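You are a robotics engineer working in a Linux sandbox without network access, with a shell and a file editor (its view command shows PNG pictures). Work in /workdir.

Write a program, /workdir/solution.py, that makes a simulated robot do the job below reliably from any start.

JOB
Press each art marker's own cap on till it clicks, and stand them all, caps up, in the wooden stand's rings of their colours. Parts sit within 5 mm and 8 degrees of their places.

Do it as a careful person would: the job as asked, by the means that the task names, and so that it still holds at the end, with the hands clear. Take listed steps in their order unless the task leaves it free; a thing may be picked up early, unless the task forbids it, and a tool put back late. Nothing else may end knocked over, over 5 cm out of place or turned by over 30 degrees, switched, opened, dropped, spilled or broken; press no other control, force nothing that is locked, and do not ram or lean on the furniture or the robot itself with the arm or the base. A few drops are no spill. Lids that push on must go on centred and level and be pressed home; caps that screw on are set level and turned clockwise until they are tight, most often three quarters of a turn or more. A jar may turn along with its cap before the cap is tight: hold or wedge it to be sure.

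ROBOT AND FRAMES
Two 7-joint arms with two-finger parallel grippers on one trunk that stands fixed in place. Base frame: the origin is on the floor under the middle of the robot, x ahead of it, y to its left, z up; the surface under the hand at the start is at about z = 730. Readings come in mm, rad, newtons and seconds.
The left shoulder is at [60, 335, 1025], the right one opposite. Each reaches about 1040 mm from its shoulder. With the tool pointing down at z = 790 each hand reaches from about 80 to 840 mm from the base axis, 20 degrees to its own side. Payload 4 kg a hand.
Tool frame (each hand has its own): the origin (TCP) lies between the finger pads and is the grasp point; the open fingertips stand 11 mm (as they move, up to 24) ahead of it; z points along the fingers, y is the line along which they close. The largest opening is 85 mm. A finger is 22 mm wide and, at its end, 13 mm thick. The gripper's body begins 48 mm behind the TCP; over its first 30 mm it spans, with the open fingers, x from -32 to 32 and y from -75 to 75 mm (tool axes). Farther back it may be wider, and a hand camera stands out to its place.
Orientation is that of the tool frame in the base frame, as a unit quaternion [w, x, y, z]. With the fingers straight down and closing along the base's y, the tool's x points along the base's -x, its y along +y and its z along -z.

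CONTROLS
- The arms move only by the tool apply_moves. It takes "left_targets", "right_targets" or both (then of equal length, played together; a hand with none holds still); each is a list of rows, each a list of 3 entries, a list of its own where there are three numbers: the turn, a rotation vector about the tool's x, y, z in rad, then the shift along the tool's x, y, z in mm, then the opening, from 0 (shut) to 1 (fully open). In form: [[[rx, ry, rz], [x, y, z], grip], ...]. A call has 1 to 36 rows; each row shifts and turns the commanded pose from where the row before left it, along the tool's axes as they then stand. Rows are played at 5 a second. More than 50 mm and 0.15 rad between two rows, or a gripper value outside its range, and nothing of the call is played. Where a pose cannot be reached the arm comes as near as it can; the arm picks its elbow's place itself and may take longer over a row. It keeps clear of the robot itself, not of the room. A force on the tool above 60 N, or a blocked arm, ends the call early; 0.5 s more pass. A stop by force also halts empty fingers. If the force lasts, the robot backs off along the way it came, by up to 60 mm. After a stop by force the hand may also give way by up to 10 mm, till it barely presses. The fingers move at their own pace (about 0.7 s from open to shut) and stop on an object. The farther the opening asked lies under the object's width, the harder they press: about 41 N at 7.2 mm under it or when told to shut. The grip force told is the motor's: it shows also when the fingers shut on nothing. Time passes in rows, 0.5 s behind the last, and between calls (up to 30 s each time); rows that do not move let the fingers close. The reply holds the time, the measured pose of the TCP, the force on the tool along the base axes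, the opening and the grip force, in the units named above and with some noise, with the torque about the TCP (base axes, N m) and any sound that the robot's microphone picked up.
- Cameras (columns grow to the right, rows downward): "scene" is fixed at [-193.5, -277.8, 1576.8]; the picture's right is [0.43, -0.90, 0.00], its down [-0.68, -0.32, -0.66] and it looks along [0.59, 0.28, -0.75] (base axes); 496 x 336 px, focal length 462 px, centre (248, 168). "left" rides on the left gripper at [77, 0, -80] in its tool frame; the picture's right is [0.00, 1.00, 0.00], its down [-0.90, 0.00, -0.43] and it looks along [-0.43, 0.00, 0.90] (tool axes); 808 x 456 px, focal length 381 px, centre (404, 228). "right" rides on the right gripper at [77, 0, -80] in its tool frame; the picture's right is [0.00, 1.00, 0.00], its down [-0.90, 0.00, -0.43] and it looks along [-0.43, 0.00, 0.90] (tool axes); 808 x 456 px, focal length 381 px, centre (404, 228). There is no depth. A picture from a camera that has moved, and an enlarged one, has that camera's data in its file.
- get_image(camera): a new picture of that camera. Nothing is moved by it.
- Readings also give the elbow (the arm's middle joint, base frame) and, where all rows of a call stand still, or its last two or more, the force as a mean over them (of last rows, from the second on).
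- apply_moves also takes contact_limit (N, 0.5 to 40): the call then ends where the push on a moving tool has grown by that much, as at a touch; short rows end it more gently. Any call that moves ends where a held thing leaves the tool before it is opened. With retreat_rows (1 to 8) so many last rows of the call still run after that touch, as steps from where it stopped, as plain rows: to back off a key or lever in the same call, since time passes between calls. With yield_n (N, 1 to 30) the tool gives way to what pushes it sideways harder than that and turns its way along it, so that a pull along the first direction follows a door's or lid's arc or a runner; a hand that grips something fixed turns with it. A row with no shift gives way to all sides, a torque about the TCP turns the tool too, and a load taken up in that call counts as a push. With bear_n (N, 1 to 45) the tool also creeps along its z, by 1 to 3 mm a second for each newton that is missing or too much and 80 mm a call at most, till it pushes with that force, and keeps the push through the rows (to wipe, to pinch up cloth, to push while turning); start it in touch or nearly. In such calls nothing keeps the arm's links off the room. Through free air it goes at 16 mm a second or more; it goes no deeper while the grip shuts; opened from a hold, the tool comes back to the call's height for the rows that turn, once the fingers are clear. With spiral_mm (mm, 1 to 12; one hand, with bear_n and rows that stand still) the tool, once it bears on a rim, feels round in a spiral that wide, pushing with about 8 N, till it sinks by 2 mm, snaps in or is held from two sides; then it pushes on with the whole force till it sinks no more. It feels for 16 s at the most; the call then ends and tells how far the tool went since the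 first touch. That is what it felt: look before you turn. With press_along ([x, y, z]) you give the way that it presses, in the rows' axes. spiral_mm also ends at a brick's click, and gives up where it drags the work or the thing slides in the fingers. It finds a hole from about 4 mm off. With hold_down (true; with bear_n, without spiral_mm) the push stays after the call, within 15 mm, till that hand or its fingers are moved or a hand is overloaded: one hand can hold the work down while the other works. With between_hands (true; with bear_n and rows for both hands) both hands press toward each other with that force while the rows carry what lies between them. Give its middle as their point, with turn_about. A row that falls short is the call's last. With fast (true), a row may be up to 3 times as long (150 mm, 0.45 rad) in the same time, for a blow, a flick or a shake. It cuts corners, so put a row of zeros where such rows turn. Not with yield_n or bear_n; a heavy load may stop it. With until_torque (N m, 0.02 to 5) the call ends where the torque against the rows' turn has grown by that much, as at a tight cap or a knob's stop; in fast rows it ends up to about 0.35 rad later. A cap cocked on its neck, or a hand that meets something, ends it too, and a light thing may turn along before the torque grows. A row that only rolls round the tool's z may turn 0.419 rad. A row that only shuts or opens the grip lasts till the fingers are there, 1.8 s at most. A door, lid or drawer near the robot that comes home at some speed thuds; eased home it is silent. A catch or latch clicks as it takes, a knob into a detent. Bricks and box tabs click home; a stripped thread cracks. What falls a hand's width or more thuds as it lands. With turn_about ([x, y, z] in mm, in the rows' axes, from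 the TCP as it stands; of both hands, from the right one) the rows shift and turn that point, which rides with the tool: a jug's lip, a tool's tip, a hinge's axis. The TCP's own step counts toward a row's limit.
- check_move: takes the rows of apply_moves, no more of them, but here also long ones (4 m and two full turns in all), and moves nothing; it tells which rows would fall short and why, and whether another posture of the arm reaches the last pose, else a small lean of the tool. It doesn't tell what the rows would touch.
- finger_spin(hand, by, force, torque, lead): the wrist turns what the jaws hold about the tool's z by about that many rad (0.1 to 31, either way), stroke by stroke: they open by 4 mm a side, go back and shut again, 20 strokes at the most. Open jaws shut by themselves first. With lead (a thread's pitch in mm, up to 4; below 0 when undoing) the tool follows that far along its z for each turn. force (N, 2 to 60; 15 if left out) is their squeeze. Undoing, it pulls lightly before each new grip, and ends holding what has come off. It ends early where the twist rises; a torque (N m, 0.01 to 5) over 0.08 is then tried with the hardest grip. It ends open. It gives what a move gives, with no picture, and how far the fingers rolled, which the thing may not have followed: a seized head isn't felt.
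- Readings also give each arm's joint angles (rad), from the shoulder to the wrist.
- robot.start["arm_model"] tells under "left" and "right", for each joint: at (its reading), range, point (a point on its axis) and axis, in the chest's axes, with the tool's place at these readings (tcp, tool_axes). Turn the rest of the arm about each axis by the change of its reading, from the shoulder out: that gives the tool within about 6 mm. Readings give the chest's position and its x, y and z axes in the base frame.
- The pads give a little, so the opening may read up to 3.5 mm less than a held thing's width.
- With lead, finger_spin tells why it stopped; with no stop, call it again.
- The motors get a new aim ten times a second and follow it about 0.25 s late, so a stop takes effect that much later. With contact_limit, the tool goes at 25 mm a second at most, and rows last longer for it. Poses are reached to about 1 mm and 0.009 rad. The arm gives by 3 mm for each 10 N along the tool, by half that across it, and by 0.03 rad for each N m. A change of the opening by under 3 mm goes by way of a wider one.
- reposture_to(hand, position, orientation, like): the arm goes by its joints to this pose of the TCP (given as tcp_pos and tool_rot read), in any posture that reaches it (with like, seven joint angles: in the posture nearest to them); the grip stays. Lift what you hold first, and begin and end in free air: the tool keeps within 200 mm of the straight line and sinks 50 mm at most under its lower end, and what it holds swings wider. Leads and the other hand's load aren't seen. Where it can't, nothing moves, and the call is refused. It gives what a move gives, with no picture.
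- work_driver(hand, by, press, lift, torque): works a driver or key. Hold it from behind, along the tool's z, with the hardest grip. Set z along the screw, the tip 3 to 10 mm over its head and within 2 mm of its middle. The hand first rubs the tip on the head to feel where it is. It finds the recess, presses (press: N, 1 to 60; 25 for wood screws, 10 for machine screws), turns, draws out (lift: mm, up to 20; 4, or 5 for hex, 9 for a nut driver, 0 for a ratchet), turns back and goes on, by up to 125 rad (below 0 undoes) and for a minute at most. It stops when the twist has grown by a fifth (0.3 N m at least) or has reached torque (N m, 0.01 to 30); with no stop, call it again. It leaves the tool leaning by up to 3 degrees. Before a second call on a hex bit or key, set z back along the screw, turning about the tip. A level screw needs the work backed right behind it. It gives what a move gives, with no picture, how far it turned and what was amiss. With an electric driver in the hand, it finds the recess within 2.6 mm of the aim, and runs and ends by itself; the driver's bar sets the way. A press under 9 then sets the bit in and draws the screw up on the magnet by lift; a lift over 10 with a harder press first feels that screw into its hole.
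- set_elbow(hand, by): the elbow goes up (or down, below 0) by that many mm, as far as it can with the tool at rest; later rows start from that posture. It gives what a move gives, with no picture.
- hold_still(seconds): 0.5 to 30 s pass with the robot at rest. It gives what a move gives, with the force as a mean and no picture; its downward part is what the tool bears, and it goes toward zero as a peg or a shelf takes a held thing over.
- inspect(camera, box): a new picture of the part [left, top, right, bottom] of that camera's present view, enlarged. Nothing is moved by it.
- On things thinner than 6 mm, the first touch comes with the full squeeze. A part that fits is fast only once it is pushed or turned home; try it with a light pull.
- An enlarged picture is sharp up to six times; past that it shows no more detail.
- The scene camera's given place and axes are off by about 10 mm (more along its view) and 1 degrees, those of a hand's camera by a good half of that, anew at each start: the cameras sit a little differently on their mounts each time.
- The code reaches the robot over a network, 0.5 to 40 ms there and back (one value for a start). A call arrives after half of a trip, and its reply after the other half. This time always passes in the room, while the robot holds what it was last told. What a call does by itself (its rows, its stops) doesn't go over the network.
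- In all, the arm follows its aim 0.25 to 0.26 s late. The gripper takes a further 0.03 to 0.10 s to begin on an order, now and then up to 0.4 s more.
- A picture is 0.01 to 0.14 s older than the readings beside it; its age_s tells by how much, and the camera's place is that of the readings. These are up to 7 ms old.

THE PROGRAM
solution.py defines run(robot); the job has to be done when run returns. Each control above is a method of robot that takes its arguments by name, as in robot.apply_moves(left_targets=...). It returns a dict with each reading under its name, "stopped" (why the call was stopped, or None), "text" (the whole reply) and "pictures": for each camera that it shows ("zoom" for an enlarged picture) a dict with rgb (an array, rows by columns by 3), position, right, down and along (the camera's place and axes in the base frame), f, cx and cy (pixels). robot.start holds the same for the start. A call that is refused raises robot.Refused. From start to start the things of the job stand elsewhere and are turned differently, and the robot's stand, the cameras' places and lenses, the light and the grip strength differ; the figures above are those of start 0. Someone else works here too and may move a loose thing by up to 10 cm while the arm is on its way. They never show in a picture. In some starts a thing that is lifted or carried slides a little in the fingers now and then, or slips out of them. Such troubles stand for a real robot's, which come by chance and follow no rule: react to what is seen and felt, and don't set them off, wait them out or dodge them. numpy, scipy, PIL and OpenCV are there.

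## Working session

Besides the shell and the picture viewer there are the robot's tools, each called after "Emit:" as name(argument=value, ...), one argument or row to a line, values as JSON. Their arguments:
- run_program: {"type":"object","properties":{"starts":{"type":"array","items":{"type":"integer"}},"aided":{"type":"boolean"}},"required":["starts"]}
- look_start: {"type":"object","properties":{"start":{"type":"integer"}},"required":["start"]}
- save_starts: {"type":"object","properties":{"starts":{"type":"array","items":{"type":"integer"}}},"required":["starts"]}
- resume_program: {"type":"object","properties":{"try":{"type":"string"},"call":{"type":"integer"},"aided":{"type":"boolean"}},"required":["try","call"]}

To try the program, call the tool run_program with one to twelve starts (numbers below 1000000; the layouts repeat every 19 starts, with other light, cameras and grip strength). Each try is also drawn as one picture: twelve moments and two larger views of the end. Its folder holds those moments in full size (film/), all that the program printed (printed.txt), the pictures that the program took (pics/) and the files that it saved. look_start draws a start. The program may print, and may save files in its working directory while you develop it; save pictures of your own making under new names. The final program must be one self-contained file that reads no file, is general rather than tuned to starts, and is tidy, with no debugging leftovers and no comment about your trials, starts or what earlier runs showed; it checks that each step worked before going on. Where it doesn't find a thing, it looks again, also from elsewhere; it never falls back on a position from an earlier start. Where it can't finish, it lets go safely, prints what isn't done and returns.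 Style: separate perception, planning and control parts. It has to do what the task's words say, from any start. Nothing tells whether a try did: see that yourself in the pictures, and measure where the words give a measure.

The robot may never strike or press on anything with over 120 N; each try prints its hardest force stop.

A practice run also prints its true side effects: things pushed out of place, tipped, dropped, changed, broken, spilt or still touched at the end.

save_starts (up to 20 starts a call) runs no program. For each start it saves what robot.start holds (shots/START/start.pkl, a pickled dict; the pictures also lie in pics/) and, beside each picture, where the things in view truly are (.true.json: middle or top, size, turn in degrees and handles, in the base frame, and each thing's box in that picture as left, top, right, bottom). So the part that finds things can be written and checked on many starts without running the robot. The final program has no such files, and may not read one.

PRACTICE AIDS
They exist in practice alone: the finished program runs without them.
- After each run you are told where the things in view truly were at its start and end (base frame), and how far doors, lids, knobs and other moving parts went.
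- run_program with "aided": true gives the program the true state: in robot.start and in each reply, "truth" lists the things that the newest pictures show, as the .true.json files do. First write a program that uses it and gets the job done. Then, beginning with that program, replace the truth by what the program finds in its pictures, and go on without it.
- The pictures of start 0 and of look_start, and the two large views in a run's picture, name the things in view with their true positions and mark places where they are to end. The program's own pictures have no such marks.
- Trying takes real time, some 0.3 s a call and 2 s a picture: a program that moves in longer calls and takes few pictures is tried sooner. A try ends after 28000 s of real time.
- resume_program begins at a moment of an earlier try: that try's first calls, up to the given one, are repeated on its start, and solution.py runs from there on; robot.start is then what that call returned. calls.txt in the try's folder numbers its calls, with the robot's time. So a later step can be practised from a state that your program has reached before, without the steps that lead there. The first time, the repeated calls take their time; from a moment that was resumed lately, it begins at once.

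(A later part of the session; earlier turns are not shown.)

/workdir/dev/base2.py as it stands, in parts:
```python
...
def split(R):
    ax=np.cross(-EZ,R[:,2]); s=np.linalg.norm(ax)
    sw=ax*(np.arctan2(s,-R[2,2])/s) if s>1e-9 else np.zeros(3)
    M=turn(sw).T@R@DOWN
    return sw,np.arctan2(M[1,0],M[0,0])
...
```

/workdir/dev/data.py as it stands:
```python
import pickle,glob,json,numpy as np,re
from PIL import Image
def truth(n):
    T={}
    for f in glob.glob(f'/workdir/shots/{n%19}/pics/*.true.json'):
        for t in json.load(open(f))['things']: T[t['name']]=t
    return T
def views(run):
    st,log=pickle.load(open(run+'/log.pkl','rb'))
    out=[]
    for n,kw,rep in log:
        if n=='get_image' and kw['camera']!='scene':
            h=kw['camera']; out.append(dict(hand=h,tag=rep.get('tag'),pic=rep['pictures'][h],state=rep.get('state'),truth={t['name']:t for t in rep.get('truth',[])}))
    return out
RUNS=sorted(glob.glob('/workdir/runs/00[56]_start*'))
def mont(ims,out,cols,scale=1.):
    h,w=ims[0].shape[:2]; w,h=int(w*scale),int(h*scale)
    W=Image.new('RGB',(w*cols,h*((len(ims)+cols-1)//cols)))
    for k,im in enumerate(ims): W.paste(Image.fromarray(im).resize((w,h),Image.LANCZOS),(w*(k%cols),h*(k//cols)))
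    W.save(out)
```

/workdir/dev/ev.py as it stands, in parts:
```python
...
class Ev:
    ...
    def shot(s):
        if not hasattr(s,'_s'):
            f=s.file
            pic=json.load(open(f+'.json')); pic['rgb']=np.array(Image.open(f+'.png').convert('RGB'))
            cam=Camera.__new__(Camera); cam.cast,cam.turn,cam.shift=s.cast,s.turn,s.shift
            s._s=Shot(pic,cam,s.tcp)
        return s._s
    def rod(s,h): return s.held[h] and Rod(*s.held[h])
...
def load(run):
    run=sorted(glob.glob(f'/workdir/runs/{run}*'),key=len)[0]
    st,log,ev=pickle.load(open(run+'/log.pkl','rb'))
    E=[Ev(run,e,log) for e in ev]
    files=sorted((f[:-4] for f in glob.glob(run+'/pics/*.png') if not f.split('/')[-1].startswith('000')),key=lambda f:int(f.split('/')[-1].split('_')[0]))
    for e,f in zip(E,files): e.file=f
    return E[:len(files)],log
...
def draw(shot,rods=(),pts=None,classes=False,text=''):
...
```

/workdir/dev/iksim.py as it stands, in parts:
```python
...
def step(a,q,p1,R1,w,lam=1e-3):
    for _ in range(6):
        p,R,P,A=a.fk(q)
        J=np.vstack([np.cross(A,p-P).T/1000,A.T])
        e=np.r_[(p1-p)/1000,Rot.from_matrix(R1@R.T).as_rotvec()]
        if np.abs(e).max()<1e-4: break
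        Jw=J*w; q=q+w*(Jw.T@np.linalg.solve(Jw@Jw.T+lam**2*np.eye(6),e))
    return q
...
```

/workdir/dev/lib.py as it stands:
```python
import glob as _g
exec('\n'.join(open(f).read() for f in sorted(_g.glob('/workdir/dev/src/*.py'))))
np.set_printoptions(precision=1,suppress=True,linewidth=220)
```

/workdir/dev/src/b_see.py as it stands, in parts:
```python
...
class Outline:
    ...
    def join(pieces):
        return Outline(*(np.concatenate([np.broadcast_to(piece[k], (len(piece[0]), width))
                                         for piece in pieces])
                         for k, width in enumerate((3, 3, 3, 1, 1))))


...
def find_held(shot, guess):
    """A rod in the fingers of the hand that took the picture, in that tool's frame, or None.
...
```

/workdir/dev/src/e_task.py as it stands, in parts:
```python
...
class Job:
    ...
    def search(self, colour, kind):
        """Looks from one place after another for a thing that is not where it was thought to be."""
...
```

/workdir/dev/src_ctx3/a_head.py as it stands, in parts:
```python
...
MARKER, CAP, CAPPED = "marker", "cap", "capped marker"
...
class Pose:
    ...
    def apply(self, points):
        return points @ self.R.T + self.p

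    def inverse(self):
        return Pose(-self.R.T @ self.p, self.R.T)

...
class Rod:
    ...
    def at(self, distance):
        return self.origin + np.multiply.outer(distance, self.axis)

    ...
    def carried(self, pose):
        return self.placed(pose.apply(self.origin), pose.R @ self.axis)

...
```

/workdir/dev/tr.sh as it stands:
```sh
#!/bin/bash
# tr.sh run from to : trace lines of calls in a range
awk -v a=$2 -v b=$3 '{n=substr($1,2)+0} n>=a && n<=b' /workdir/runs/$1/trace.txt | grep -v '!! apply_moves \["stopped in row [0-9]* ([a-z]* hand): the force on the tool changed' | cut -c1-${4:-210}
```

Emit:
run_program(
  starts=[2,5,8,9,11,12],
  aided=true,
)

```text
start 2: the program ran to its end; ended at 1156 s after 678 calls; force stops 0; side effects: none; picture: runs/011_start2/film.png
truly, at the start (base frame, mm): marker stand middle [376.0, -1.0, 761.0], turned -37.0 degrees; red art marker middle [499.0, 240.0, 738.0], turned -86.0 degrees; orange art marker middle [314.0, 176.0, 738.0], turned -81.0 degrees; yellow art marker middle [479.0, 141.0, 738.0], turned -85.0 degrees; green art marker middle [299.0, 288.0, 738.0], turned -90.0 degrees; teal art marker middle [327.0, 132.0, 738.0], turned -91.0 degrees; blue art marker middle [464.0, 180.0, 738.0], turned -88.0 degrees; purple art marker middle [309.0, 242.0, 738.0], turned -92.0 degrees; pink art marker middle [465.0, 301.0, 738.0], turned -86.0 degrees; red art marker cap middle [308.0, -200.0, 740.0], turned 88.0 degrees; orange art marker cap middle [460.0, -247.0, 740.0], turned 97.0 degrees; yellow art marker cap middle [304.0, -315.0, 740.0], turned 105.0 degrees; green art marker cap middle [372.0, -149.0, 740.0], turned 79.0 degrees; teal art marker cap middle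 [385.0, -310.0, 740.0], turned 81.0 degrees; blue art marker cap middle [252.0, -268.0, 740.0], turned 103.0 degrees; purple art marker cap middle [372.0, -198.0, 740.0], turned 96.0 degrees
truly, at the end (base frame, mm): marker stand middle [376.0, -1.0, 761.0], turned -37.0 degrees; red art marker middle [309.0, 19.0, 805.0], turned 11.0 degrees; orange art marker middle [344.0, -7.0, 805.0], turned 1.0 degrees; yellow art marker middle [378.0, -33.0, 805.0], turned -89.0 degrees; green art marker middle [414.0, -60.0, 805.0], turned -79.0 degrees; teal art marker middle [338.0, 59.0, 823.0], turned -136.0 degrees; blue art marker middle [373.0, 32.0, 823.0], turned 135.0 degrees; purple art marker middle [408.0, 5.0, 823.0], turned 133.0 degrees; pink art marker middle [444.0, -21.0, 823.0], turned 130.0 degrees; red art marker cap middle [310.0, 19.0, 859.0], turned 63.0 degrees; orange art marker cap middle [343.0, -7.0, 859.0], turned -90.0 degrees; yellow art marker cap middle [378.0, -32.0, 859.0], turned -179.0 degrees; green art marker cap middle [413.0, -59.0, 859.0], turned -175.0 degrees; teal art marker cap middle [339.0, 58.0, 877.0], turned 26.0 degrees; blue art marker cap middle [374.0, 31.0, 877.0], turned 45.0 degrees; purple art marker cap middle [408.0, 4.0, 877.0], turned 40.0 degrees
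yellow: the marker had slid in the fingers
All markers are capped and stand.

start 5: the program ran to its end; ended at 1169 s after 677 calls; force stops 0; side effects: none; picture: runs/011_start5/film.png
truly, at the start (base frame, mm): marker stand middle [482.0, -27.0, 761.0], turned -164.0 degrees; red art marker middle [561.0, 220.0, 738.0], turned -88.0 degrees; orange art marker middle [404.0, 177.0, 738.0], turned -85.0 degrees; yellow art marker middle [572.0, 136.0, 738.0], turned -85.0 degrees; green art marker middle [401.0, 285.0, 738.0], turned -90.0 degrees; teal art marker middle [419.0, 131.0, 738.0], turned -89.0 degrees; blue art marker middle [554.0, 171.0, 738.0], turned -90.0 degrees; purple art marker middle [389.0, 225.0, 738.0], turned -92.0 degrees; pink art marker middle [601.0, 294.0, 738.0], turned -91.0 degrees; red art marker cap middle [360.0, -215.0, 740.0], turned 87.0 degrees; orange art marker cap middle [515.0, -257.0, 740.0], turned 92.0 degrees; yellow art marker cap middle [396.0, -320.0, 740.0], turned 105.0 degrees; green art marker cap middle [468.0, -152.0, 740.0], turned 79.0 degrees; teal art marker cap middle [497.0, -308.0, 740.0], turned 84.0 degrees; blue art marker cap middle [326.0, -268.0, 740.0], turned 100.0 degrees; purple art marker cap middle [449.0, -216.0, 740.0], turned 96.0 degrees
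truly, at the end (base frame, mm): marker stand middle [482.0, -27.0, 761.0], turned -164.0 degrees; red art marker middle [537.0, 15.0, 805.0], turned -90.0 degrees; orange art marker middle [496.0, 3.0, 805.0], turned -23.0 degrees; yellow art marker middle [454.0, -10.0, 805.0], turned -25.0 degrees; green art marker middle [411.0, -23.0, 805.0], turned -21.0 degrees; teal art marker middle [551.0, -30.0, 823.0], turned -40.0 degrees; blue art marker middle [510.0, -44.0, 823.0], turned 4.0 degrees; purple art marker middle [468.0, -55.0, 823.0], turned 0.0 degrees; pink art marker middle [426.0, -69.0, 823.0], turned 5.0 degrees; orange art marker cap middle [495.0, 4.0, 859.0], turned -110.0 degrees; yellow art marker cap middle [454.0, -11.0, 859.0], turned 25.0 degrees; green art marker cap middle [410.0, -23.0, 859.0], turned -109.0 degrees; teal art marker cap middle [551.0, -29.0, 877.0], turned -130.0 degrees; blue art marker cap middle [509.0, -44.0, 877.0], turned -86.0 degrees; purple art marker cap middle [467.0, -55.0, 877.0], turned -86.0 degrees; pink art marker cap middle [425.0, -69.0, 877.0], turned -90.0 degrees
red: the marker had slid in the fingers
All markers are capped and stand.

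start 8: the program ran to its end; ended at 1153 s after 679 calls; force stops 0; side effects: none; picture: runs/011_start8/film.png
truly, at the start (base frame, mm): marker stand middle [405.0, -16.0, 761.0], turned 166.0 degrees; red art marker middle [494.0, 173.0, 738.0], turned -91.0 degrees; orange art marker middle [289.0, 140.0, 738.0], turned -92.0 degrees; yellow art marker middle [466.0, 84.0, 738.0], turned -87.0 degrees; green art marker middle [277.0, 238.0, 738.0], turned -82.0 degrees; teal art marker middle [308.0, 95.0, 738.0], turned -92.0 degrees; blue art marker middle [500.0, 133.0, 738.0], turned -93.0 degrees; purple art marker middle [337.0, 177.0, 738.0], turned -88.0 degrees; pink art marker middle [504.0, 248.0, 738.0], turned -88.0 degrees; red art marker cap middle [265.0, -248.0, 740.0], turned 83.0 degrees; orange art marker cap middle [351.0, -304.0, 740.0], turned 86.0 degrees; yellow art marker cap middle [275.0, -365.0, 740.0], turned 103.0 degrees; green art marker cap middle [406.0, -186.0, 740.0], turned 87.0 degrees; teal art marker cap middle [360.0, -348.0, 740.0], turned 80.0 degrees; blue art marker cap middle [250.0, -294.0, 740.0], turned 98.0 degrees; purple art marker cap middle [433.0, -257.0, 740.0], turned 100.0 degrees
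truly, at the end (base frame, mm): marker stand middle [405.0, -16.0, 761.0], turned 166.0 degrees; red art marker middle [475.0, -9.0, 805.0], turned -90.0 degrees; orange art marker middle [433.0, 2.0, 805.0], turned -77.0 degrees; yellow art marker middle [389.0, 13.0, 805.0], turned -60.0 degrees; green art marker middle [348.0, 24.0, 805.0], turned -56.0 degrees; teal art marker middle [462.0, -56.0, 823.0], turned -81.0 degrees; blue art marker middle [420.0, -45.0, 823.0], turned -25.0 degrees; purple art marker middle [378.0, -34.0, 823.0], turned -28.0 degrees; pink art marker middle [335.0, -22.0, 823.0], turned -26.0 degrees; red art marker cap middle [475.0, -8.0, 859.0], turned -179.0 degrees; orange art marker cap middle [432.0, 3.0, 859.0], turned -150.0 degrees; yellow art marker cap middle [389.0, 14.0, 859.0], turned -143.0 degrees; green art marker cap middle [348.0, 25.0, 859.0], turned -168.0 degrees; teal art marker cap middle [462.0, -55.0, 877.0], turned -167.0 degrees; blue art marker cap middle [419.0, -45.0, 877.0], turned -115.0 degrees; purple art marker cap middle [378.0, -33.0, 877.0], turned -119.0 degrees
red: the marker had slid in the fingers
All markers are capped and stand.

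start 9: the program ran to its end; ended at 1262 s after 746 calls; force stops 0; side effects: none; picture: runs/011_start9/film.png
truly, at the start (base frame, mm): marker stand middle [461.0, -36.0, 761.0], turned -20.0 degrees; red art marker middle [559.0, 218.0, 738.0], turned -90.0 degrees; orange art marker middle [399.0, 176.0, 738.0], turned -87.0 degrees; yellow art marker middle [600.0, 135.0, 738.0], turned -88.0 degrees; green art marker middle [421.0, 276.0, 738.0], turned -92.0 degrees; teal art marker middle [396.0, 93.0, 738.0], turned -83.0 degrees; blue art marker middle [625.0, 171.0, 738.0], turned -89.0 degrees; purple art marker middle [396.0, 217.0, 738.0], turned -85.0 degrees; pink art marker middle [572.0, 270.0, 738.0], turned -94.0 degrees; red art marker cap middle [340.0, -209.0, 740.0], turned 85.0 degrees; orange art marker cap middle [497.0, -261.0, 740.0], turned 91.0 degrees; yellow art marker cap middle [405.0, -313.0, 740.0], turned 102.0 degrees; green art marker cap middle [477.0, -163.0, 740.0], turned 77.0 degrees; teal art marker cap middle [516.0, -336.0, 740.0], turned 89.0 degrees; blue art marker cap middle [402.0, -271.0, 740.0], turned 101.0 degrees; purple art marker cap middle [513.0, -212.0, 740.0], turned 103.0 degrees
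truly, at the end (base frame, mm): marker stand middle [453.0, -37.0, 761.0], turned -20.0 degrees; red art marker middle [384.0, -37.0, 805.0], turned -91.0 degrees; orange art marker middle [424.0, -52.0, 805.0], turned -67.0 degrees; yellow art marker middle [466.0, -68.0, 805.0], turned -64.0 degrees; green art marker middle [507.0, -82.0, 805.0], turned -64.0 degrees; teal art marker middle [399.0, 9.0, 823.0], turned 34.0 degrees; blue art marker middle [440.0, -7.0, 823.0], turned 145.0 degrees; purple art marker middle [482.0, -21.0, 823.0], turned 149.0 degrees; pink art marker middle [523.0, -36.0, 823.0], turned 150.0 degrees; red art marker cap middle [384.0, -36.0, 859.0], turned 166.0 degrees; orange art marker cap middle [424.0, -51.0, 859.0], turned -156.0 degrees; yellow art marker cap middle [466.0, -67.0, 859.0], turned -151.0 degrees; green art marker cap middle [508.0, -82.0, 859.0], turned 58.0 degrees; teal art marker cap middle [399.0, 10.0, 877.0], turned -180.0 degrees; blue art marker cap middle [441.0, -8.0, 877.0], turned 59.0 degrees; purple art marker cap middle [483.0, -21.0, 877.0], turned 60.0 degrees
red: a move ended early: stopped in row 6 (left hand): the held thing left the tool; the commanded pose is now the measured one
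red: the marker slipped out of the left hand
red: the marker had slid in the fingers
orange: a move ended early: stopped in row 6 (left hand): the held thing left the tool; the commanded pose is now the measured one
orange: the capped marker slipped out of the left hand
teal: a move ended early: stopped in row 11 (left hand): the held thing left the tool; the commanded pose is now the measured one
teal: the marker slipped out of the left hand
blue: the cap did not click
All markers are capped and stand.

start 11: the program ran to its end; ended at 694 s after 408 calls; force stops 0; side effects: none; picture: runs/011_start11/film.png
truly, at the start (base frame, mm): marker stand middle [395.0, 34.0, 761.0], turned 79.0 degrees; red art marker middle [533.0, 281.0, 738.0], turned -87.0 degrees; orange art marker middle [357.0, 229.0, 738.0], turned -95.0 degrees; yellow art marker middle [502.0, 176.0, 738.0], turned -88.0 degrees; green art marker middle [334.0, 336.0, 738.0], turned -92.0 degrees; teal art marker middle [346.0, 181.0, 738.0], turned -86.0 degrees; blue art marker middle [548.0, 227.0, 738.0], turned -88.0 degrees; purple art marker middle [343.0, 283.0, 738.0], turned -90.0 degrees; pink art marker middle [544.0, 352.0, 738.0], turned -97.0 degrees; red art marker cap middle [336.0, -156.0, 740.0], turned 88.0 degrees; orange art marker cap middle [396.0, -217.0, 740.0], turned 83.0 degrees; yellow art marker cap middle [309.0, -272.0, 740.0], turned 102.0 degrees; green art marker cap middle [389.0, -103.0, 740.0], turned 77.0 degrees; teal art marker cap middle [443.0, -254.0, 740.0], turned 86.0 degrees; blue art marker cap middle [330.0, -218.0, 740.0], turned 102.0 degrees; purple art marker cap middle [420.0, -155.0, 740.0], turned 98.0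 degrees
truly, at the end (base frame, mm): marker stand middle [395.0, 34.0, 761.0], turned 79.0 degrees; red art marker middle [405.0, -36.0, 805.0], turned -89.0 degrees; orange art marker middle [413.0, 7.0, 805.0], turned -94.0 degrees; yellow art marker middle [521.0, 85.0, 738.0], turned -179.0 degrees; green art marker middle [334.0, 336.0, 738.0], turned -92.0 degrees; teal art marker middle [346.0, 181.0, 738.0], turned -86.0 degrees; blue art marker middle [548.0, 227.0, 738.0], turned -88.0 degrees; purple art marker middle [343.0, 283.0, 738.0], turned -90.0 degrees; pink art marker middle [544.0, 352.0, 738.0], turned -97.0 degrees; red art marker cap middle [405.0, -35.0, 859.0], turned 179.0 degrees; orange art marker cap middle [414.0, 8.0, 859.0], turned 169.0 degrees; yellow art marker cap middle [558.0, -94.0, 738.0], turned -119.0 degrees; green art marker cap middle [389.0, -103.0, 740.0], turned 77.0 degrees; teal art marker cap middle [443.0, -254.0, 740.0], turned 86.0 degrees; blue art marker cap middle [330.0, -218.0, 740.0], turned 102.0 degrees; purple art marker cap middle [420.0, -155.0, 740.0], turned 98.0 degrees
red: the marker had slid in the fingers
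yellow: the cap did not click
yellow: the cap did not click
yellow: the cap did not click
yellow: the cap did not click
a move ended early: out of reach
a move ended early: out of reach
a move ended early: out of reach
a move ended early: out of reach
Stopped: a move ended early: out of reach
Not done: yellow, green, teal, blue, purple, pink

start 12: the program ran to its end; ended at 1210 s after 712 calls; force stops 0; side effects: none; picture: runs/011_start12/film.png
truly, at the start (base frame, mm): marker stand middle [455.0, 38.0, 761.0], turned 92.0 degrees; red art marker middle [504.0, 276.0, 738.0], turned -89.0 degrees; orange art marker middle [367.0, 232.0, 738.0], turned -89.0 degrees; yellow art marker middle [532.0, 158.0, 738.0], turned -89.0 degrees; green art marker middle [363.0, 318.0, 738.0], turned -87.0 degrees; teal art marker middle [355.0, 167.0, 738.0], turned -87.0 degrees; blue art marker middle [534.0, 209.0, 738.0], turned -90.0 degrees; purple art marker middle [339.0, 275.0, 738.0], turned -87.0 degrees; pink art marker middle [523.0, 351.0, 738.0], turned -87.0 degrees; red art marker cap middle [292.0, -154.0, 740.0], turned 85.0 degrees; orange art marker cap middle [452.0, -208.0, 740.0], turned 89.0 degrees; green art marker cap middle [453.0, -115.0, 740.0], turned 82.0 degrees; teal art marker cap middle [444.0, -270.0, 740.0], turned 85.0 degrees; blue art marker cap middle [301.0, -228.0, 740.0], turned 100.0 degrees; purple art marker cap middle [437.0, -159.0, 740.0], turned 100.0 degrees; pink art marker cap middle [336.0, -100.0, 740.0], turned 107.0 degrees
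truly, at the end (base frame, mm): marker stand middle [455.0, 38.0, 761.0], turned 92.0 degrees; red art marker middle [482.0, -28.0, 805.0], turned -90.0 degrees; orange art marker middle [480.0, 17.0, 805.0], turned -100.0 degrees; yellow art marker middle [478.0, 61.0, 805.0], turned -154.0 degrees; green art marker middle [476.0, 105.0, 805.0], turned -91.0 degrees; teal art marker middle [433.0, -29.0, 823.0], turned -63.0 degrees; blue art marker middle [432.0, 15.0, 823.0], turned -90.0 degrees; purple art marker middle [430.0, 59.0, 823.0], turned -100.0 degrees; pink art marker middle [429.0, 103.0, 823.0], turned 4.0 degrees; red art marker cap middle [482.0, -27.0, 859.0], turned 167.0 degrees; orange art marker cap middle [480.0, 18.0, 859.0], turned 176.0 degrees; yellow art marker cap middle [478.0, 62.0, 859.0], turned 179.0 degrees; green art marker cap middle [476.0, 104.0, 859.0], turned 31.0 degrees; teal art marker cap middle [433.0, -28.0, 877.0], turned -180.0 degrees; blue art marker cap middle [432.0, 16.0, 877.0], turned 179.0 degrees; purple art marker cap middle [430.0, 60.0, 877.0], turned -179.0 degrees
red: the marker had slid in the fingers
yellow: the fingers did not close on the marker
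pink: a move ended early: stopped in row 13 (left hand): the held thing left the tool; the commanded pose is now the measured one
pink: the marker slipped out of the left hand
All markers are capped and stand.
```

```bash
cd /workdir/dev; ./tr.sh 011_start11 170 410 230 | head -120
```

```text
[170]    feel left True went 24.6 of 32.0 z 756.9 F [-1.  -0.4 -0.1] tip [520.  115.6 738.7]
[172] > fetch orange capped marker t=301 sw 69 59
[179]    feel left True went 23.4 of 27.0 z 757.0 F [-0.1  0.   1.1] tip None
[182]    held capped marker mid [ 5.3 -0.  19.6] d [ 0.  -0.7  0.8] daxis [ 0.  -0.3 -0. ] score 0.82
[182] > hand_over t=316 sw 30 59
[186]    held capped marker mid [ 5.4  0.  19.8] d [0.  0.  0.1] daxis [ 0.   0.  -0.1] score 0.70
[188]    feel right False went 32.3 of 32.0 z 1025.8 F [ 0.1  0.4 -0.6] tip None
[191] > stand_up t=329 sw 56 50
[196]    held capped marker mid [ 5.2  0.1 76.4] d [-0.1 -1.4  2.4] daxis [-0.5  0.1  0. ] score 0.77
[198]    held capped marker mid [ 7.6  0.4 75.8] d [ 2.4  0.3 -0.6] daxis [ 0.2  2.2 -0. ] score 0.43
[200]    feel right True went 43.6 of 56.0 z 883.4 F [0.3 0.7 0.3] tip [413.5   7.4 735.9]
[203] > finish yellow t=351 sw 16 50
[203] > fetch yellow marker t=351 sw 16 50
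[213]    feel left True went 23.3 of 27.0 z 755.1 F [-0.2 -0.1  0.4] tip None
[216]    held marker mid [ 0.6 -0.  16.8] d [ 0.4  0.3 -1. ] daxis [ 0.  -0.7  0. ] score 0.75
[216] > fetch yellow cap t=370 sw 30 24
[223]    feel right True went 24.5 of 27.0 z 757.0 F [0.7 0.9 1.1] tip None
[226]    held cap mid [ 0.8  0.1 18.5] d [0.4 0.9 0.2] daxis [0.  0.9 0.1] score 0.87
[226] FORCED lay both
[226] > lay_down left t=383 sw 30 24
[235]    feel left True went 23.1 of 32.0 z 756.1 F [-0.1 -0.4  1. ] tip [519.3 -21.3 739.6]
[237] > lay_down right t=402 sw 21 25
[250]    feel right True went 24.1 of 32.0 z 756.5 F [-0.3  0.   0.7] tip [458.7 -96.6 738.2]
[252] > fetch yellow marker t=424 sw 34 36
[260]    feel left True went 24.2 of 27.0 z 756.5 F [0.5 0.  0.1] tip None
[263]    held marker mid [ 2.  -0.1 18.8] d [ 1.2 -0.1 -1.2] daxis [ 0.1 -0.2  0.3] score 0.87
[263] > fetch yellow cap t=441 sw 22 29
[271]    feel right True went 23.9 of 27.0 z 754.7 F [-0.9 -0.5  2. ] tip None
[274]    held cap mid [-0.   0.2 16.5] d [ 0.  -0.5  0.3] daxis [-0.   0.6  0.1] score 1.00
[274] > press_cap t=458 sw 31 27
[280]    held marker mid [ 2.2 -0.1 18.9] d [ 0.2 -0.1  0.1] daxis [0.  0.2 0.1] score 0.22
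[281]    held cap mid [-7.5  0.1 16.1] d [-7.5 -0.1 -0.4] daxis [0.  6.  0.2] score 0.59
[281]    offered dnib [-2.3 -0.2  0.1] score 0.36
[283]    feel right True went 27.3 of 55.0 z 957.6 F [-0.5 -0.2 -2.2] tip [ 327.4 -193.9  934.6]
[285]    held marker mid [ 2.1 -0.1 19.1] d [ 1.9 -0.1 -1. ] daxis [-0.  -0.2 -0.1] score 0.27
[286]    held cap mid [-5.4 -0.  17.5] d [ 2.1 -0.1  1.3] daxis [ 0.  19.7 -0.1] score 0.67
[286]    offered dnib [-2.3 -0.6  0.6] score 0.47
[289]    feel right True went 51.2 of 61.0 z 969.9 F [ 0.9 -2.  -1.9] tip [ 348.1 -176.4  945.6]
[291]    held marker mid [ 2.2 -0.  19. ] d [ 1.8 -0.4 -1.7] daxis [ 0.1 -0.2  0.3] score 0.41
[292]    held cap mid [-5.2 -0.1 21.6] d [ 0.2 -0.   4.1] daxis [0.2 8.2 0.3] score 0.83
[292]    offered dnib [-1.6 -0.2  1. ] score 0.35
[296]    feel right True went 47.8 of 61.0 z 973.3 F [ 0.3 -3.5 -0.4] tip [ 353.3 -174.5  946.5]
[297] MISHAP press_cap the cap did not click
[297] > press_cap t=501 sw 31 44
[303]    held marker mid [ 2.2 -0.1 18.9] d [ 1.5 -0.9 -0.9] daxis [-0.1  0.  -0.3] score 0.41
[304]    held cap mid [-6.6  0.  23. ] d [-1.4  0.1  1.4] daxis [-0.   3.2 -0.1] score 0.74
[304]    offered dnib [-1.7  0.1  1.3] score 0.33
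[307]    feel right True went 40.7 of 55.0 z 965.8 F [ 1.8 -1.   0.2] tip [ 335.2 -189.5  938.1]
[309]    held marker mid [ 2.2 -0.1 18.8] d [ 1.6 -0.3 -0.7] daxis [-0.3 -0.1 -0.8] score 0.37
[310]    held cap mid [-6.6  0.  23. ] d [ 0. -0.  0.] daxis [0.  0.1 0. ] score 0.74
[310]    offered dnib [-1.3 -0.5  1. ] score 0.30
[312]    feel right True went 47.8 of 61.0 z 970.8 F [-0.9 -1.9  0. ] tip [ 345.4 -180.9  942.2]
[314]    held marker mid [ 2.2 -0.2 18.9] d [ 1.  -0.5 -0.8] daxis [-0.1 -0.1 -0.3] score 0.43
[315]    held cap mid [-6.7  0.  23.1] d [-0.1  0.   0.1] daxis [-0. -0. -0.] score 0.74
[315]    offered dnib [-1.9 -0.3  0.9] score 0.33
[317]    feel right True went 40.2 of 61.0 z 972.7 F [ 0.4 -1.2  1.3] tip [ 349.6 -183.3  946.1]
[318] MISHAP press_cap the cap did not click
[318] > press_cap t=540 sw 31 40
[324]    held marker mid [ 2.2 -0.1 18.9] d [ 1.8  0.2 -0.9] daxis [-0.4  0.1 -1. ] score 0.35
[325]    held cap mid [-6.6 -0.  23. ] d [ 0.1 -0.1 -0.1] daxis [0.1 0.  0.1] score 0.71
[325]    offered dnib [-1.3 -0.7  1.5] score 0.30
[327]    feel right True went 41.5 of 55.0 z 966.4 F [ 0.3 -0.7  0.4] tip [ 334.6 -189.   939.2]
[329]    held marker mid [ 2.  -0.1 19.2] d [ 0.7 -0.9 -1. ] daxis [-0.2 -0.3 -0.6] score 0.37
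[330]    held cap mid [-6.6 -0.  23. ] d [ 0.  0. -0.] daxis [-0.   0.  -0.1] score 0.44
[330]    offered dnib [-1.3 -0.1  1. ] score 0.30
[332]    feel right True went 48.0 of 61.0 z 971.5 F [-0.7 -2.5 -0.4] tip [ 344.3 -180.9  943.2]
[334]    held marker mid [ 2.2 -0.2 18.9] d [ 1.3 -0.4 -0.9] daxis [-0.1  0.1 -0.4] score 0.43
[335]    held cap mid [-6.6  0.  23. ] d [-0.1  0.   0.1] daxis [-0.1 -0.  -0.1] score 0.74
[335]    offered dnib [-1.8 -0.2  1. ] score 0.33
[337]    feel right True went 41.0 of 61.0 z 972.9 F [ 1.  -1.7 -0.8] tip [ 348.6 -182.6  946.8]
[338] MISHAP press_cap the cap did not click
[338] > press_cap t=577 sw 30 37
[344]    held marker mid [ 2.2 -0.1 18.9] d [ 1.4 -0.2 -1.2] daxis [-0.2 -0.3 -0.6] score 0.37
[345]    held cap mid [-6.8  0.1 23.2] d [-0.2  0.   0.2] daxis [-0. -0. -0.] score 0.50
[345]    offered dnib [-1.2 -0.2  1.1] score 0.30
[347]    feel right True went 41.5 of 55.0 z 966.3 F [ 0.5 -0.4 -0.5] tip [ 336.5 -188.7  938.4]
[349]    held marker mid [ 2.1 -0.1 19. ] d [ 0.8 -0.7 -0.9] daxis [-0.1 -0.4 -0.4] score 0.41
[350]    held cap mid [-6.8  0.1 23.2] d [-0.  0.  0.] daxis [-0. -0. -0.] score 0.66
[350]    offered dnib [-1.2 -0.3  1.4] score 0.30
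[354]    feel right True went 47.4 of 61.0 z 971.9 F [-1.3 -2.5 -1. ] tip [ 345.8 -180.   943. ]
[356]    held marker mid [ 2.1 -0.1 19. ] d [ 0.9 -0.8 -1.1] daxis [-0.1 -0.3 -0.3] score 0.41
[357]    held cap mid [-6.6  0.  23. ] d [ 0.1 -0.  -0.2] daxis [0.1 0.1 0.1] score 0.74
[357]    offered dnib [-1.7 -0.4  1.1] score 0.30
[359]    feel right True went 40.1 of 61.0 z 974.4 F [ 0.3 -1.4 -0.7] tip [ 349.6 -182.3  947.9]
[360] MISHAP press_cap the cap did not click
[360] > lay_down left t=617 sw 30 34
[371]    feel left True went 24.5 of 32.0 z 757.9 F [ 0. -1.  1.] tip [521.1 151.7 738.5]
[373] > lay_down right t=642 sw 38 6
[384]    !! apply_moves ['right hand out of reach, approached as far as the arm can: row 5 (row 5: joint 6 at its end (1 is at the shoulder); short by 25.0 mm and 0.07 rad)']
[384] MISHAP lay_down a move ended early: out of reach
[384] > lay_down right t=657 sw 21 27
[391]    !! apply_moves ['right hand out of reach, approached as far as the arm can: row 5 (row 5: joint 6 at its end (1 is at the shoulder); short by 24.0 mm and 0.07 rad)']
[391] MISHAP lay_down a move ended early: out of reach
[391] > lay_down right t=667 sw 21 15
[398]    !! apply_moves ['right hand out of reach, approached as far as the arm can: row 5 (row 5: joint 6 at its end (1 is at the shoulder); short by 24.0 mm and 0.07 rad)']
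[398] MISHAP lay_down a move ended early: out of reach
[398] > lay_down right t=676 sw 21 10
[405]    !! apply_moves ['right hand out of reach, approached as far as the arm can: row 5 (row 5: joint 6 at its end (1 is at the shoulder); short by 24.0 mm and 0.07 rad)']
[405] MISHAP lay_down a move ended early: out of reach
[406]    feel right True went 95.2 of 267.5 z 902.3 F [-0.2 -0.2  0.9] tip [ 541.9 -123.3  879.3]
[407]    !! apply_moves ['heard: thud']
[408]    !! apply_moves ['right hand out of reach, approached as far as the arm can: row 3 (row 3: joint 6 at its end (1 is at the shoulder); short by 10.0 mm and 0.017 rad)']
[408] MISHAP finish a move ended early: out of reach
```

```bash
cd /workdir/dev; cat > t19.py <<'E'
"""pictures with the in-hand fit for run:call pairs; prints truth of the held thing in the tool frame"""
from ev import *
import sys
ims=[]; cache={}
for a in sys.argv[1:]:
    run,c=a.split(':')
    if run not in cache: cache[run]=load(run)[0]
    e=min(cache[run],key=lambda e:abs(e.call-int(c))); r=e.rod(e.hand); w=None
    if r:
        f=find_held(e.shot,r); w=f and f.carried(e.shot.tool)
        t=e.truth.get(r.colour+' art marker'+(' cap' if r.kind==CAP else ''))
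        if t and f: print(a,'true mid',e.shot.tool.inverse().apply(np.array(t['centre'])),'tilt',t['tilt'],'| fit mid',f.at(21 if r.kind==CAP else 67),'tilt %.1f'%np.degrees(np.arccos(abs(w.axis[2]))),'pitch %.1f'%np.degrees(np.arctan2(f.axis[2],f.axis[0])),'w',e.rep.get(e.hand+'_width'))
    ims.append(draw(e.shot,[w],text=str(e.call))[:,250:560])
mont(ims,'m.png',min(len(ims),5),1)
E
python t19.py 011_start11:274 011_start11:280 011_start11:281 011_start11:286 011_start11:292 011_start11:304 011_start11:310 011_start11:315 011_start11:314 011_start11:357
```

```text
011_start11:274 true mid [-0.2  1.1 14.1] tilt 90 | fit mid [-0.   0.2 16.5] tilt 89.2 pitch 4.4 w None
011_start11:280 true mid [ 1.1  0.1 19.4] tilt 117 | fit mid [ 2.2 -0.1 18.9] tilt 63.2 pitch -20.3 w None
011_start11:281 true mid [-8.3  0.6 23.3] tilt 136 | fit mid [-7.5  0.1 16.1] tilt 59.2 pitch -1.7 w None
011_start11:286 true mid [-8.8  0.4 23.8] tilt 134 | fit mid [-5.4 -0.  17.5] tilt 50.3 pitch -21.7 w None
011_start11:292 true mid [-7.7 -0.2 23.5] tilt 125 | fit mid [-5.2 -0.1 21.6] tilt 54.9 pitch -30.0 w None
011_start11:304 true mid [-8.4  0.7 22.3] tilt 119 | fit mid [-6.6  0.  23. ] tilt 60.9 pitch -33.2 w None
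011_start11:310 true mid [-8.3  0.7 22.4] tilt 117 | fit mid [-6.6  0.  23. ] tilt 63.1 pitch -33.3 w None
011_start11:315 true mid [-7.6  0.9 22.7] tilt 119 | fit mid [-6.7  0.  23.1] tilt 61.8 pitch -33.2 w None
011_start11:314 true mid [ 1.1  0.2 19.4] tilt 116 | fit mid [ 2.2 -0.2 18.9] tilt 64.2 pitch -20.3 w None
011_start11:357 true mid [-7.7 -0.1 22.6] tilt 119 | fit mid [-6.6  0.  23. ] tilt 61.3 pitch -33.3 w None
```

View /workdir/dev/m.png

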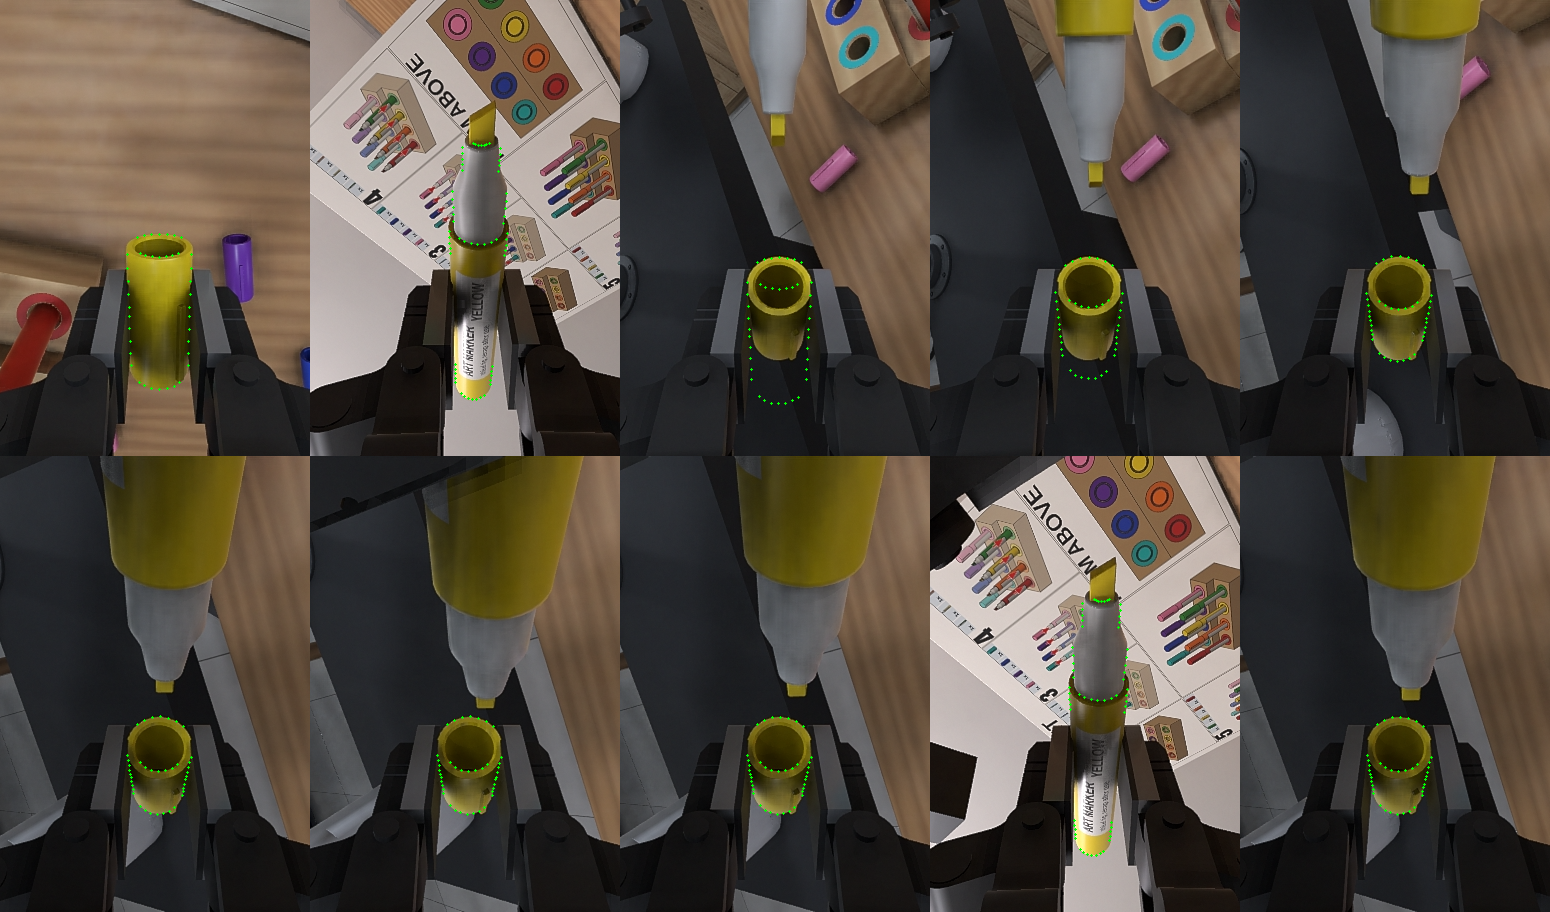

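```bash
cd /workdir/dev; cat > slides.py <<'E'
"""large changes between in-hand fits, odd feels and mishaps, from traces"""
import sys,glob,re,numpy as np
for run in sys.argv[1:]:
  for d in sorted(glob.glob(f'/workdir/runs/{run}*')):
    print(d.split('/')[-1]); step=''
    for l in open(d+'/trace.txt'):
        l=l.rstrip()
        if '] > ' in l: step=' '.join(l.split()[2:5])
        m=re.search(r'held .* d \[(.*?)\] daxis \[(.*?)\] score (.*)',l)
        if m:
            dd,da=(np.array(x.split(),float) for x in m.groups()[:2])
            if np.abs(dd).max()>4.5 or np.abs(da).max()>4.5 or float(m[3])<0.3: print('   ',step[:22].ljust(22),l[:150])
        elif re.search('NOT SEEN|MISHAP finish|REFUSED|thud|FORCED|left the tool|out of reach|Error',l) and 'standing' not in l or 'MISHAP' in l: print('   ',step[:22].ljust(22),l[:150])
E
python slides.py 010 011_start2 011_start5 011_start8 011_start9 011_start12 | grep -v FORCED | cut -c1-170 | head -90
```

```text
010_start1
    hand_over t=109 sw     [64]    !! apply_moves ['right hand out of reach, approached as far as the arm can: row 8 (row 8: joint 6 at its end (1 is at the shoulder); sh
    hand_over t=109 sw     [64] MISHAP hand_over a move ended early: out of reach
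    stand_up t=628 sw      [378]    held capped marker mid [ 5.5  0.7 66.3] d [ 1.1 -0.2 -8.4] daxis [-0.4  2.5  0.1] score 0.42
    stand_up t=628 sw      [388] MISHAP stand_up the marker did not go into its ring
    stand_up t=674 sw      [391]    held capped marker NOT SEEN
    stand_up t=674 sw      [391] MISHAP stand_up the capped marker was not seen in the right hand
    stand_up t=676 sw      [394]    held capped marker mid [ 1.   0.9 63.7] d [-4.5  0.2 -2.7] daxis [-0.8 -4.7  0.1] score 0.16
    hand_over t=854 sw     [493]    held capped marker mid [ 4.8 -0.  20.1] d [ 1.3 -0.3  0.3] daxis [ 0.  -0.8 -0.1] score 0.19
    search blue capped     [609] MISHAP search the capped marker was not found
    search blue capped     [609] MISHAP fetch the capped marker was not found
    search blue marker     [680] MISHAP search the marker was not found
    search blue marker     [680] MISHAP fetch the marker was not found
    search blue marker     [750] MISHAP search the marker was not found
    search blue marker     [750] MISHAP fetch the marker was not found
    search blue marker     [820] MISHAP search the marker was not found
    search blue marker     [820] MISHAP fetch the marker was not found
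    search blue marker     [890] MISHAP search the marker was not found
    search blue marker     [890] MISHAP fetch the marker was not found
    search blue marker     [960] MISHAP search the marker was not found
    search blue marker     [960] MISHAP fetch the marker was not found
010_start16
    press_cap t=90 sw      [50]    held marker mid [-1.2  0.1 15.8] d [-0.5  0.1  0.1] daxis [ 0.  -1.  -0.1] score 0.18
    press_cap t=193 sw     [115]    held marker mid [ 0.7  0.1 18.9] d [-0.2  0.1 -0.1] daxis [-0.  0.  0.] score 0.22
    press_cap t=289 sw     [175]    held marker mid [ 2.1  0.1 16.7] d [-0.  -0.1 -0. ] daxis [-0.  -0.2  0. ] score 0.23
    press_cap t=383 sw     [233]    held marker mid [ 1.  -0.1 19.1] d [-0.7 -0.1  1.9] daxis [0.  1.1 0.1] score 0.16
    hand_over t=407 sw     [242]    held capped marker mid [ 5.5 -0.  18. ] d [ 1.3 -0.   0.2] daxis [ 0.  -4.9  0.3] score 0.59
    press_cap t=480 sw     [293]    held marker mid [-1.2 -0.2 18.2] d [-0.3 -0.2  0.3] daxis [ 0.  -0.3 -0.2] score 0.21
    stand_up t=521 sw      [317]    held capped marker mid [ 5.4  0.8 76.1] d [0.3 0.4 2.1] daxis [-0.9  0.2  0.1] score 0.23
    press_cap t=577 sw     [354]    held marker mid [-1.  -0.1 16.3] d [-0.2 -0.1 -0. ] daxis [-0.  -0.6  0.1] score 0.23
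    stand_up t=616 sw      [376]    held capped marker mid [-3.6  0.9 77.7] d [-8.4  0.6  1.5] daxis [-1.  -8.2  0. ] score 0.16
    stand_up t=616 sw      [383] MISHAP stand_up the marker did not go into its ring
    stand_up t=664 sw      [386]    held capped marker mid [ 5.7  0.8 76.3] d [ 9.3 -0.1 -1.4] daxis [-0.6  8.1 -0.1] score 0.12
    stand_up t=664 sw      [394] MISHAP stand_up the marker did not go into its ring
    stand_up t=706 sw      [397]    held capped marker mid [23.4  0.  70.4] d [17.7 -0.8 -5.9] daxis [ 1.  16.7 -0.4] score 0.66
    fetch purple cap       [420]    !! apply_moves ['heard: thud', 'stopped in row 5 (left hand): the held thing left the tool; the commanded pose is now the measured one
    fetch purple cap       [420] MISHAP fetch a move ended early: stopped in row 5 (left hand): the held thing left the tool; the commanded pose is now the measured one
    press_cap t=775 sw     [450]    held marker mid [ 1.5 -0.3 18.5] d [-0.  -0.3  0.3] daxis [0.2 0.2 0.7] score 0.17
    press_cap t=869 sw     [506]    held marker mid [ 1.  0. 16.] d [-0.3 -0.1  0.1] daxis [-0.  -0.5  0.1] score 0.29
    hand_over t=894 sw     [519]    held capped marker mid [ 5.7 -0.1 16.6] d [ 1.9 -0.3 -0.1] daxis [-0.   0.5 -0.1] score 0.20
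010_start18
    fetch blue marker      [339] MISHAP fetch the fingers did not close on the marker
    stand_up t=644 sw      [394]    held capped marker NOT SEEN
    stand_up t=644 sw      [394] MISHAP stand_up the capped marker was not seen in the right hand
    stand_up t=657 sw      [397]    held capped marker NOT SEEN
    stand_up t=657 sw      [397] MISHAP stand_up the capped marker was not seen in the right hand
    stand_up t=660 sw      [400]    held capped marker NOT SEEN
    stand_up t=660 sw      [400] MISHAP stand_up the capped marker was not seen in the right hand
    stand_up t=663 sw      [403]    held capped marker NOT SEEN
    stand_up t=663 sw      [403] MISHAP stand_up the capped marker was not seen in the right hand
    stand_up t=666 sw      [406]    held capped marker NOT SEEN
    stand_up t=666 sw      [406] MISHAP stand_up the capped marker was not seen in the right hand
    lay_down right t=669   [413]    !! apply_moves ['right hand out of reach, approached as far as the arm can: row 17 (row 17: joint 6 at its end (1 is at the shoulder);
    lay_down right t=669   [413] MISHAP lay_down a move ended early: out of reach
    lay_down right t=669   [413] MISHAP finish a move ended early: out of reach
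010_start19
    press_cap t=376 sw     [230]    held marker mid [ 1.7 -0.  18.3] d [-0.  -0.   0.6] daxis [ 0.   5.7 -0.1] score 0.53
011_start2
    hand_back t=135 sw     [84] MISHAP stand_up the marker had slid in the fingers
    stand_up t=781 sw      [472]    held capped marker NOT SEEN
011_start5
    hand_back t=138 sw     [87] MISHAP stand_up the marker had slid in the fingers
    hand_over t=323 sw     [194]    held capped marker mid [ 9.6  0.1 22.6] d [ 5.  -0.2  1.5] daxis [-0.   2.3  0. ] score 0.43
    stand_up t=340 sw      [206]    held capped marker mid [ 5.8 -0.5 81.1] d [ 0.9 -0.1  6.6] daxis [ 0.5  0.  -0. ] score 0.91
    hand_over t=1111 sw    [649]    held capped marker NOT SEEN
011_start8
    hand_back t=127 sw     [79] MISHAP stand_up the marker had slid in the fingers
    stand_up t=328 sw      [200]    held capped marker NOT SEEN
011_start9
    fetch red marker       [32]    !! apply_moves ['stopped in row 6 (left hand): the held thing left the tool; the commanded pose is now the measured one']
    fetch red marker       [32] MISHAP fetch a move ended early: stopped in row 6 (left hand): the held thing left the tool; the commanded pose is now the measured one
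    hand_back t=151 sw     [94] MISHAP stand_up the marker had slid in the fingers
    fetch orange capped    [193]    !! apply_moves ['heard: thud', 'stopped in row 6 (left hand): the held thing left the tool; the commanded pose is now the measured one
    fetch orange capped    [193] MISHAP fetch a move ended early: stopped in row 6 (left hand): the held thing left the tool; the commanded pose is now the measured one
    press_cap t=781 sw     [465]    !! apply_moves ['heard: thud', 'stopped in row 11 (left hand): the held thing left the tool; the commanded pose is now the measured on
    press_cap t=781 sw     [465] MISHAP press_cap a move ended early: stopped in row 11 (left hand): the held thing left the tool; the commanded pose is now the measured 
    fetch blue marker      [529]    held marker mid [16.1 -0.6 19.3] d [15.6 -1.3 -0. ] daxis [-0.2 16.7  0.6] score 0.20
    press_cap t=953 sw     [567]    held marker mid [16.4 -0.6 17.6] d [ 0.3 -0.  -1.7] daxis [-0.1  4.3 -0.1] score 0.15
    press_cap t=953 sw     [568]    offered NOT SEEN
    press_cap t=953 sw     [573]    held marker mid [55.   0.  17.5] d [38.6  0.6 -0.1] daxis [-0.1 -4.6 -1. ] score 0.44
    press_cap t=953 sw     [574]    offered NOT SEEN
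    press_cap t=953 sw     [580]    offered NOT SEEN
    press_cap t=953 sw     [584] MISHAP press_cap the cap did not click
    press_cap t=996 sw     [590]    held marker mid [54.7  0.  29.7] d [-0.6 -0.1  9. ] daxis [-0.1 -9.3  0.1] score 0.49
    hand_over t=1209 sw    [720]    held capped marker mid [ 8.1 -0.1 17.3] d [ 4.9 -0.8 -0.1] daxis [-0.  -1.4  0.1] score 0.31
    stand_up t=1227 sw     [733]    held capped marker mid [ 5.1  0.8 79.8] d [0.3 0.9 4.9] daxis [-1.2 -0.1  0.1] score 1.00
011_start12
    hand_back t=133 sw     [81] MISHAP stand_up the marker had slid in the fingers
    fetch yellow marker    [260] MISHAP fetch the fingers did not close on the marker
    press_cap t=1083 sw    [645]    !! apply_moves ['heard: thud', 'stopped in row 13 (left hand): the held thing left the tool; the commanded pose is now the measured on
```

```bash
cd /workdir/dev; ./tr.sh 011_start9 515 615 200; python t19.py 011_start9:526 011_start9:529 011_start9:567 011_start9:568 011_start9:573 011_start9:590 011_start5:649 011_start5:194 011_start9:720 011_start8:200
```

```text
[515]    feel right True went 43.9 of 56.0 z 901.1 F [-0.1 -0.9  0.3] tip [399.5   9.4 754.3]
[518] > finish blue t=871 sw 29 40
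[518] > fetch blue marker t=871 sw 29 40
[526]    feel left True went 24.7 of 27.0 z 755.9 F [0.3 0.3 1. ] tip None
[529]    held marker mid [16.1 -0.6 19.3] d [15.6 -1.3 -0. ] daxis [-0.2 16.7  0.6] score 0.20
[529] > fetch blue cap t=888 sw 32 17
[537]    feel right True went 23.3 of 27.0 z 757.2 F [0.3 0.9 0.7] tip None
[539] > lay_down right t=908 sw 32 33
[548]    feel right True went 27.6 of 32.0 z 756.3 F [-0.5  0.2  1. ] tip [ 442.8 -266.   737.9]
[550] > fetch blue cap t=933 sw 32 52
[558]    feel right True went 24.2 of 27.0 z 753.9 F [-0.3 -0.6  0.8] tip None
[561]    held cap mid [ 0.5  0.  15.7] d [0.  1.  0.3] daxis [-0.   0.4 -0.1] score 0.92
[561] > press_cap t=953 sw 32 29
[567]    held marker mid [16.4 -0.6 17.6] d [ 0.3 -0.  -1.7] daxis [-0.1  4.3 -0.1] score 0.15
[568]    held cap mid [ 0.7 -0.1 15.3] d [ 0.2 -0.1 -0.3] daxis [0. 0. 0.] score 0.87
[568]    offered NOT SEEN
[571]    feel right False went 51.5 of 55.0 z 967.1 F [-8.7 -0.8  1.1] tip [ 394.4 -246.   949.4]
[573]    held marker mid [55.   0.  17.5] d [38.6  0.6 -0.1] daxis [-0.1 -4.6 -1. ] score 0.44
[574]    held cap mid [ 0.8 -0.  15.2] d [ 0.1  0.  -0.1] daxis [-0.   0.  -0.1] score 0.87
[574]    offered NOT SEEN
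[577]    feel right False went 58.4 of 61.0 z 948.9 F [-2.7 -5.1 -4. ] tip [ 379.3 -267.4  929.9]
[579]    held marker mid [55.3  0.1 20.7] d [0.3 0.  3.2] daxis [-0.  -3.4  0. ] score 0.43
[580]    held cap mid [ 0.8 -0.1 15.2] d [ 0. -0. -0.] daxis [0.  0.1 0. ] score 0.90
[580]    offered NOT SEEN
[583]    feel right False went 58.7 of 61.0 z 948.6 F [-4.7 -4.7 -1.1] tip [ 383.2 -271.9  929.6]
[584] MISHAP press_cap the cap did not click
[584] > press_cap t=996 sw 36 65
[590]    held marker mid [54.7  0.  29.7] d [-0.6 -0.1  9. ] daxis [-0.1 -9.3  0.1] score 0.49
[591]    held cap mid [ 0.8 -0.1 15.2] d [-0. -0.  0.] daxis [ 0.  -0.1  0. ] score 0.90
[591]    offered dnib [ -2.7 -10.8  -0. ] score 0.38
[594]    !! apply_moves ['heard: snap', "stopped in row 19 (right hand): the force on the tool changed by as much as was asked; the commanded pose now lies on the row's line, as far along as the tool 
[594]    feel right True went 45.3 of 55.0 z 945.6 F [-0.4 -1.7 -1.4] tip [ 418.7 -259.2  923.9]
[596] > hand_over t=1018 sw 36 71
[598]    held capped marker mid [57.   0.7 37.6] d [1.8 0.8 2.6] daxis [-0.  -2.4  0.1] score 0.31
[601]    feel right False went 31.8 of 32.0 z 1024.2 F [-0.6  0.1  0.4] tip None
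[604] > stand_up t=1030 sw 90 40
[611]    held capped marker mid [ 3.  -0.4 78.4] d [0.6 1.6 2.8] daxis [ 0.4  0.4 -0. ] score 0.90
[613]    held capped marker mid [ 3.  -0.3 78.6] d [0.  0.1 0.1] daxis [ 0.   0.2 -0. ] score 0.93
011_start9:529 true mid [52.6  0.2 33.2] tilt 90 | fit mid [16.1 -0.6 19.3] tilt 73.0 pitch -2.0 w None
011_start9:567 true mid [51.9 -0.3 33.5] tilt 128 | fit mid [16.4 -0.6 17.6] tilt 66.4 pitch -6.3 w None
011_start9:568 true mid [ 0.2 -0.2 14.2] tilt 116 | fit mid [ 0.7 -0.1 15.3] tilt 63.1 pitch -0.5 w None
011_start9:573 true mid [52.   0.2 33.5] tilt 128 | fit mid [55.   0.  17.5] tilt 63.8 pitch -1.7 w None
011_start9:590 true mid [52.3  0.8 34.4] tilt 127 | fit mid [54.7  0.  29.7] tilt 57.0 pitch 10.9 w None
011_start5:194 true mid [-0.1 -0.  19.8] tilt 39 | fit mid [ 5.8  0.1 21.3] tilt 38.1 pitch 18.5 w None
011_start9:720 true mid [ 0.1 -0.3 17.7] tilt 40 | fit mid [ 4.1 -0.1 17.1] tilt 41.6 pitch 3.0 w None
```

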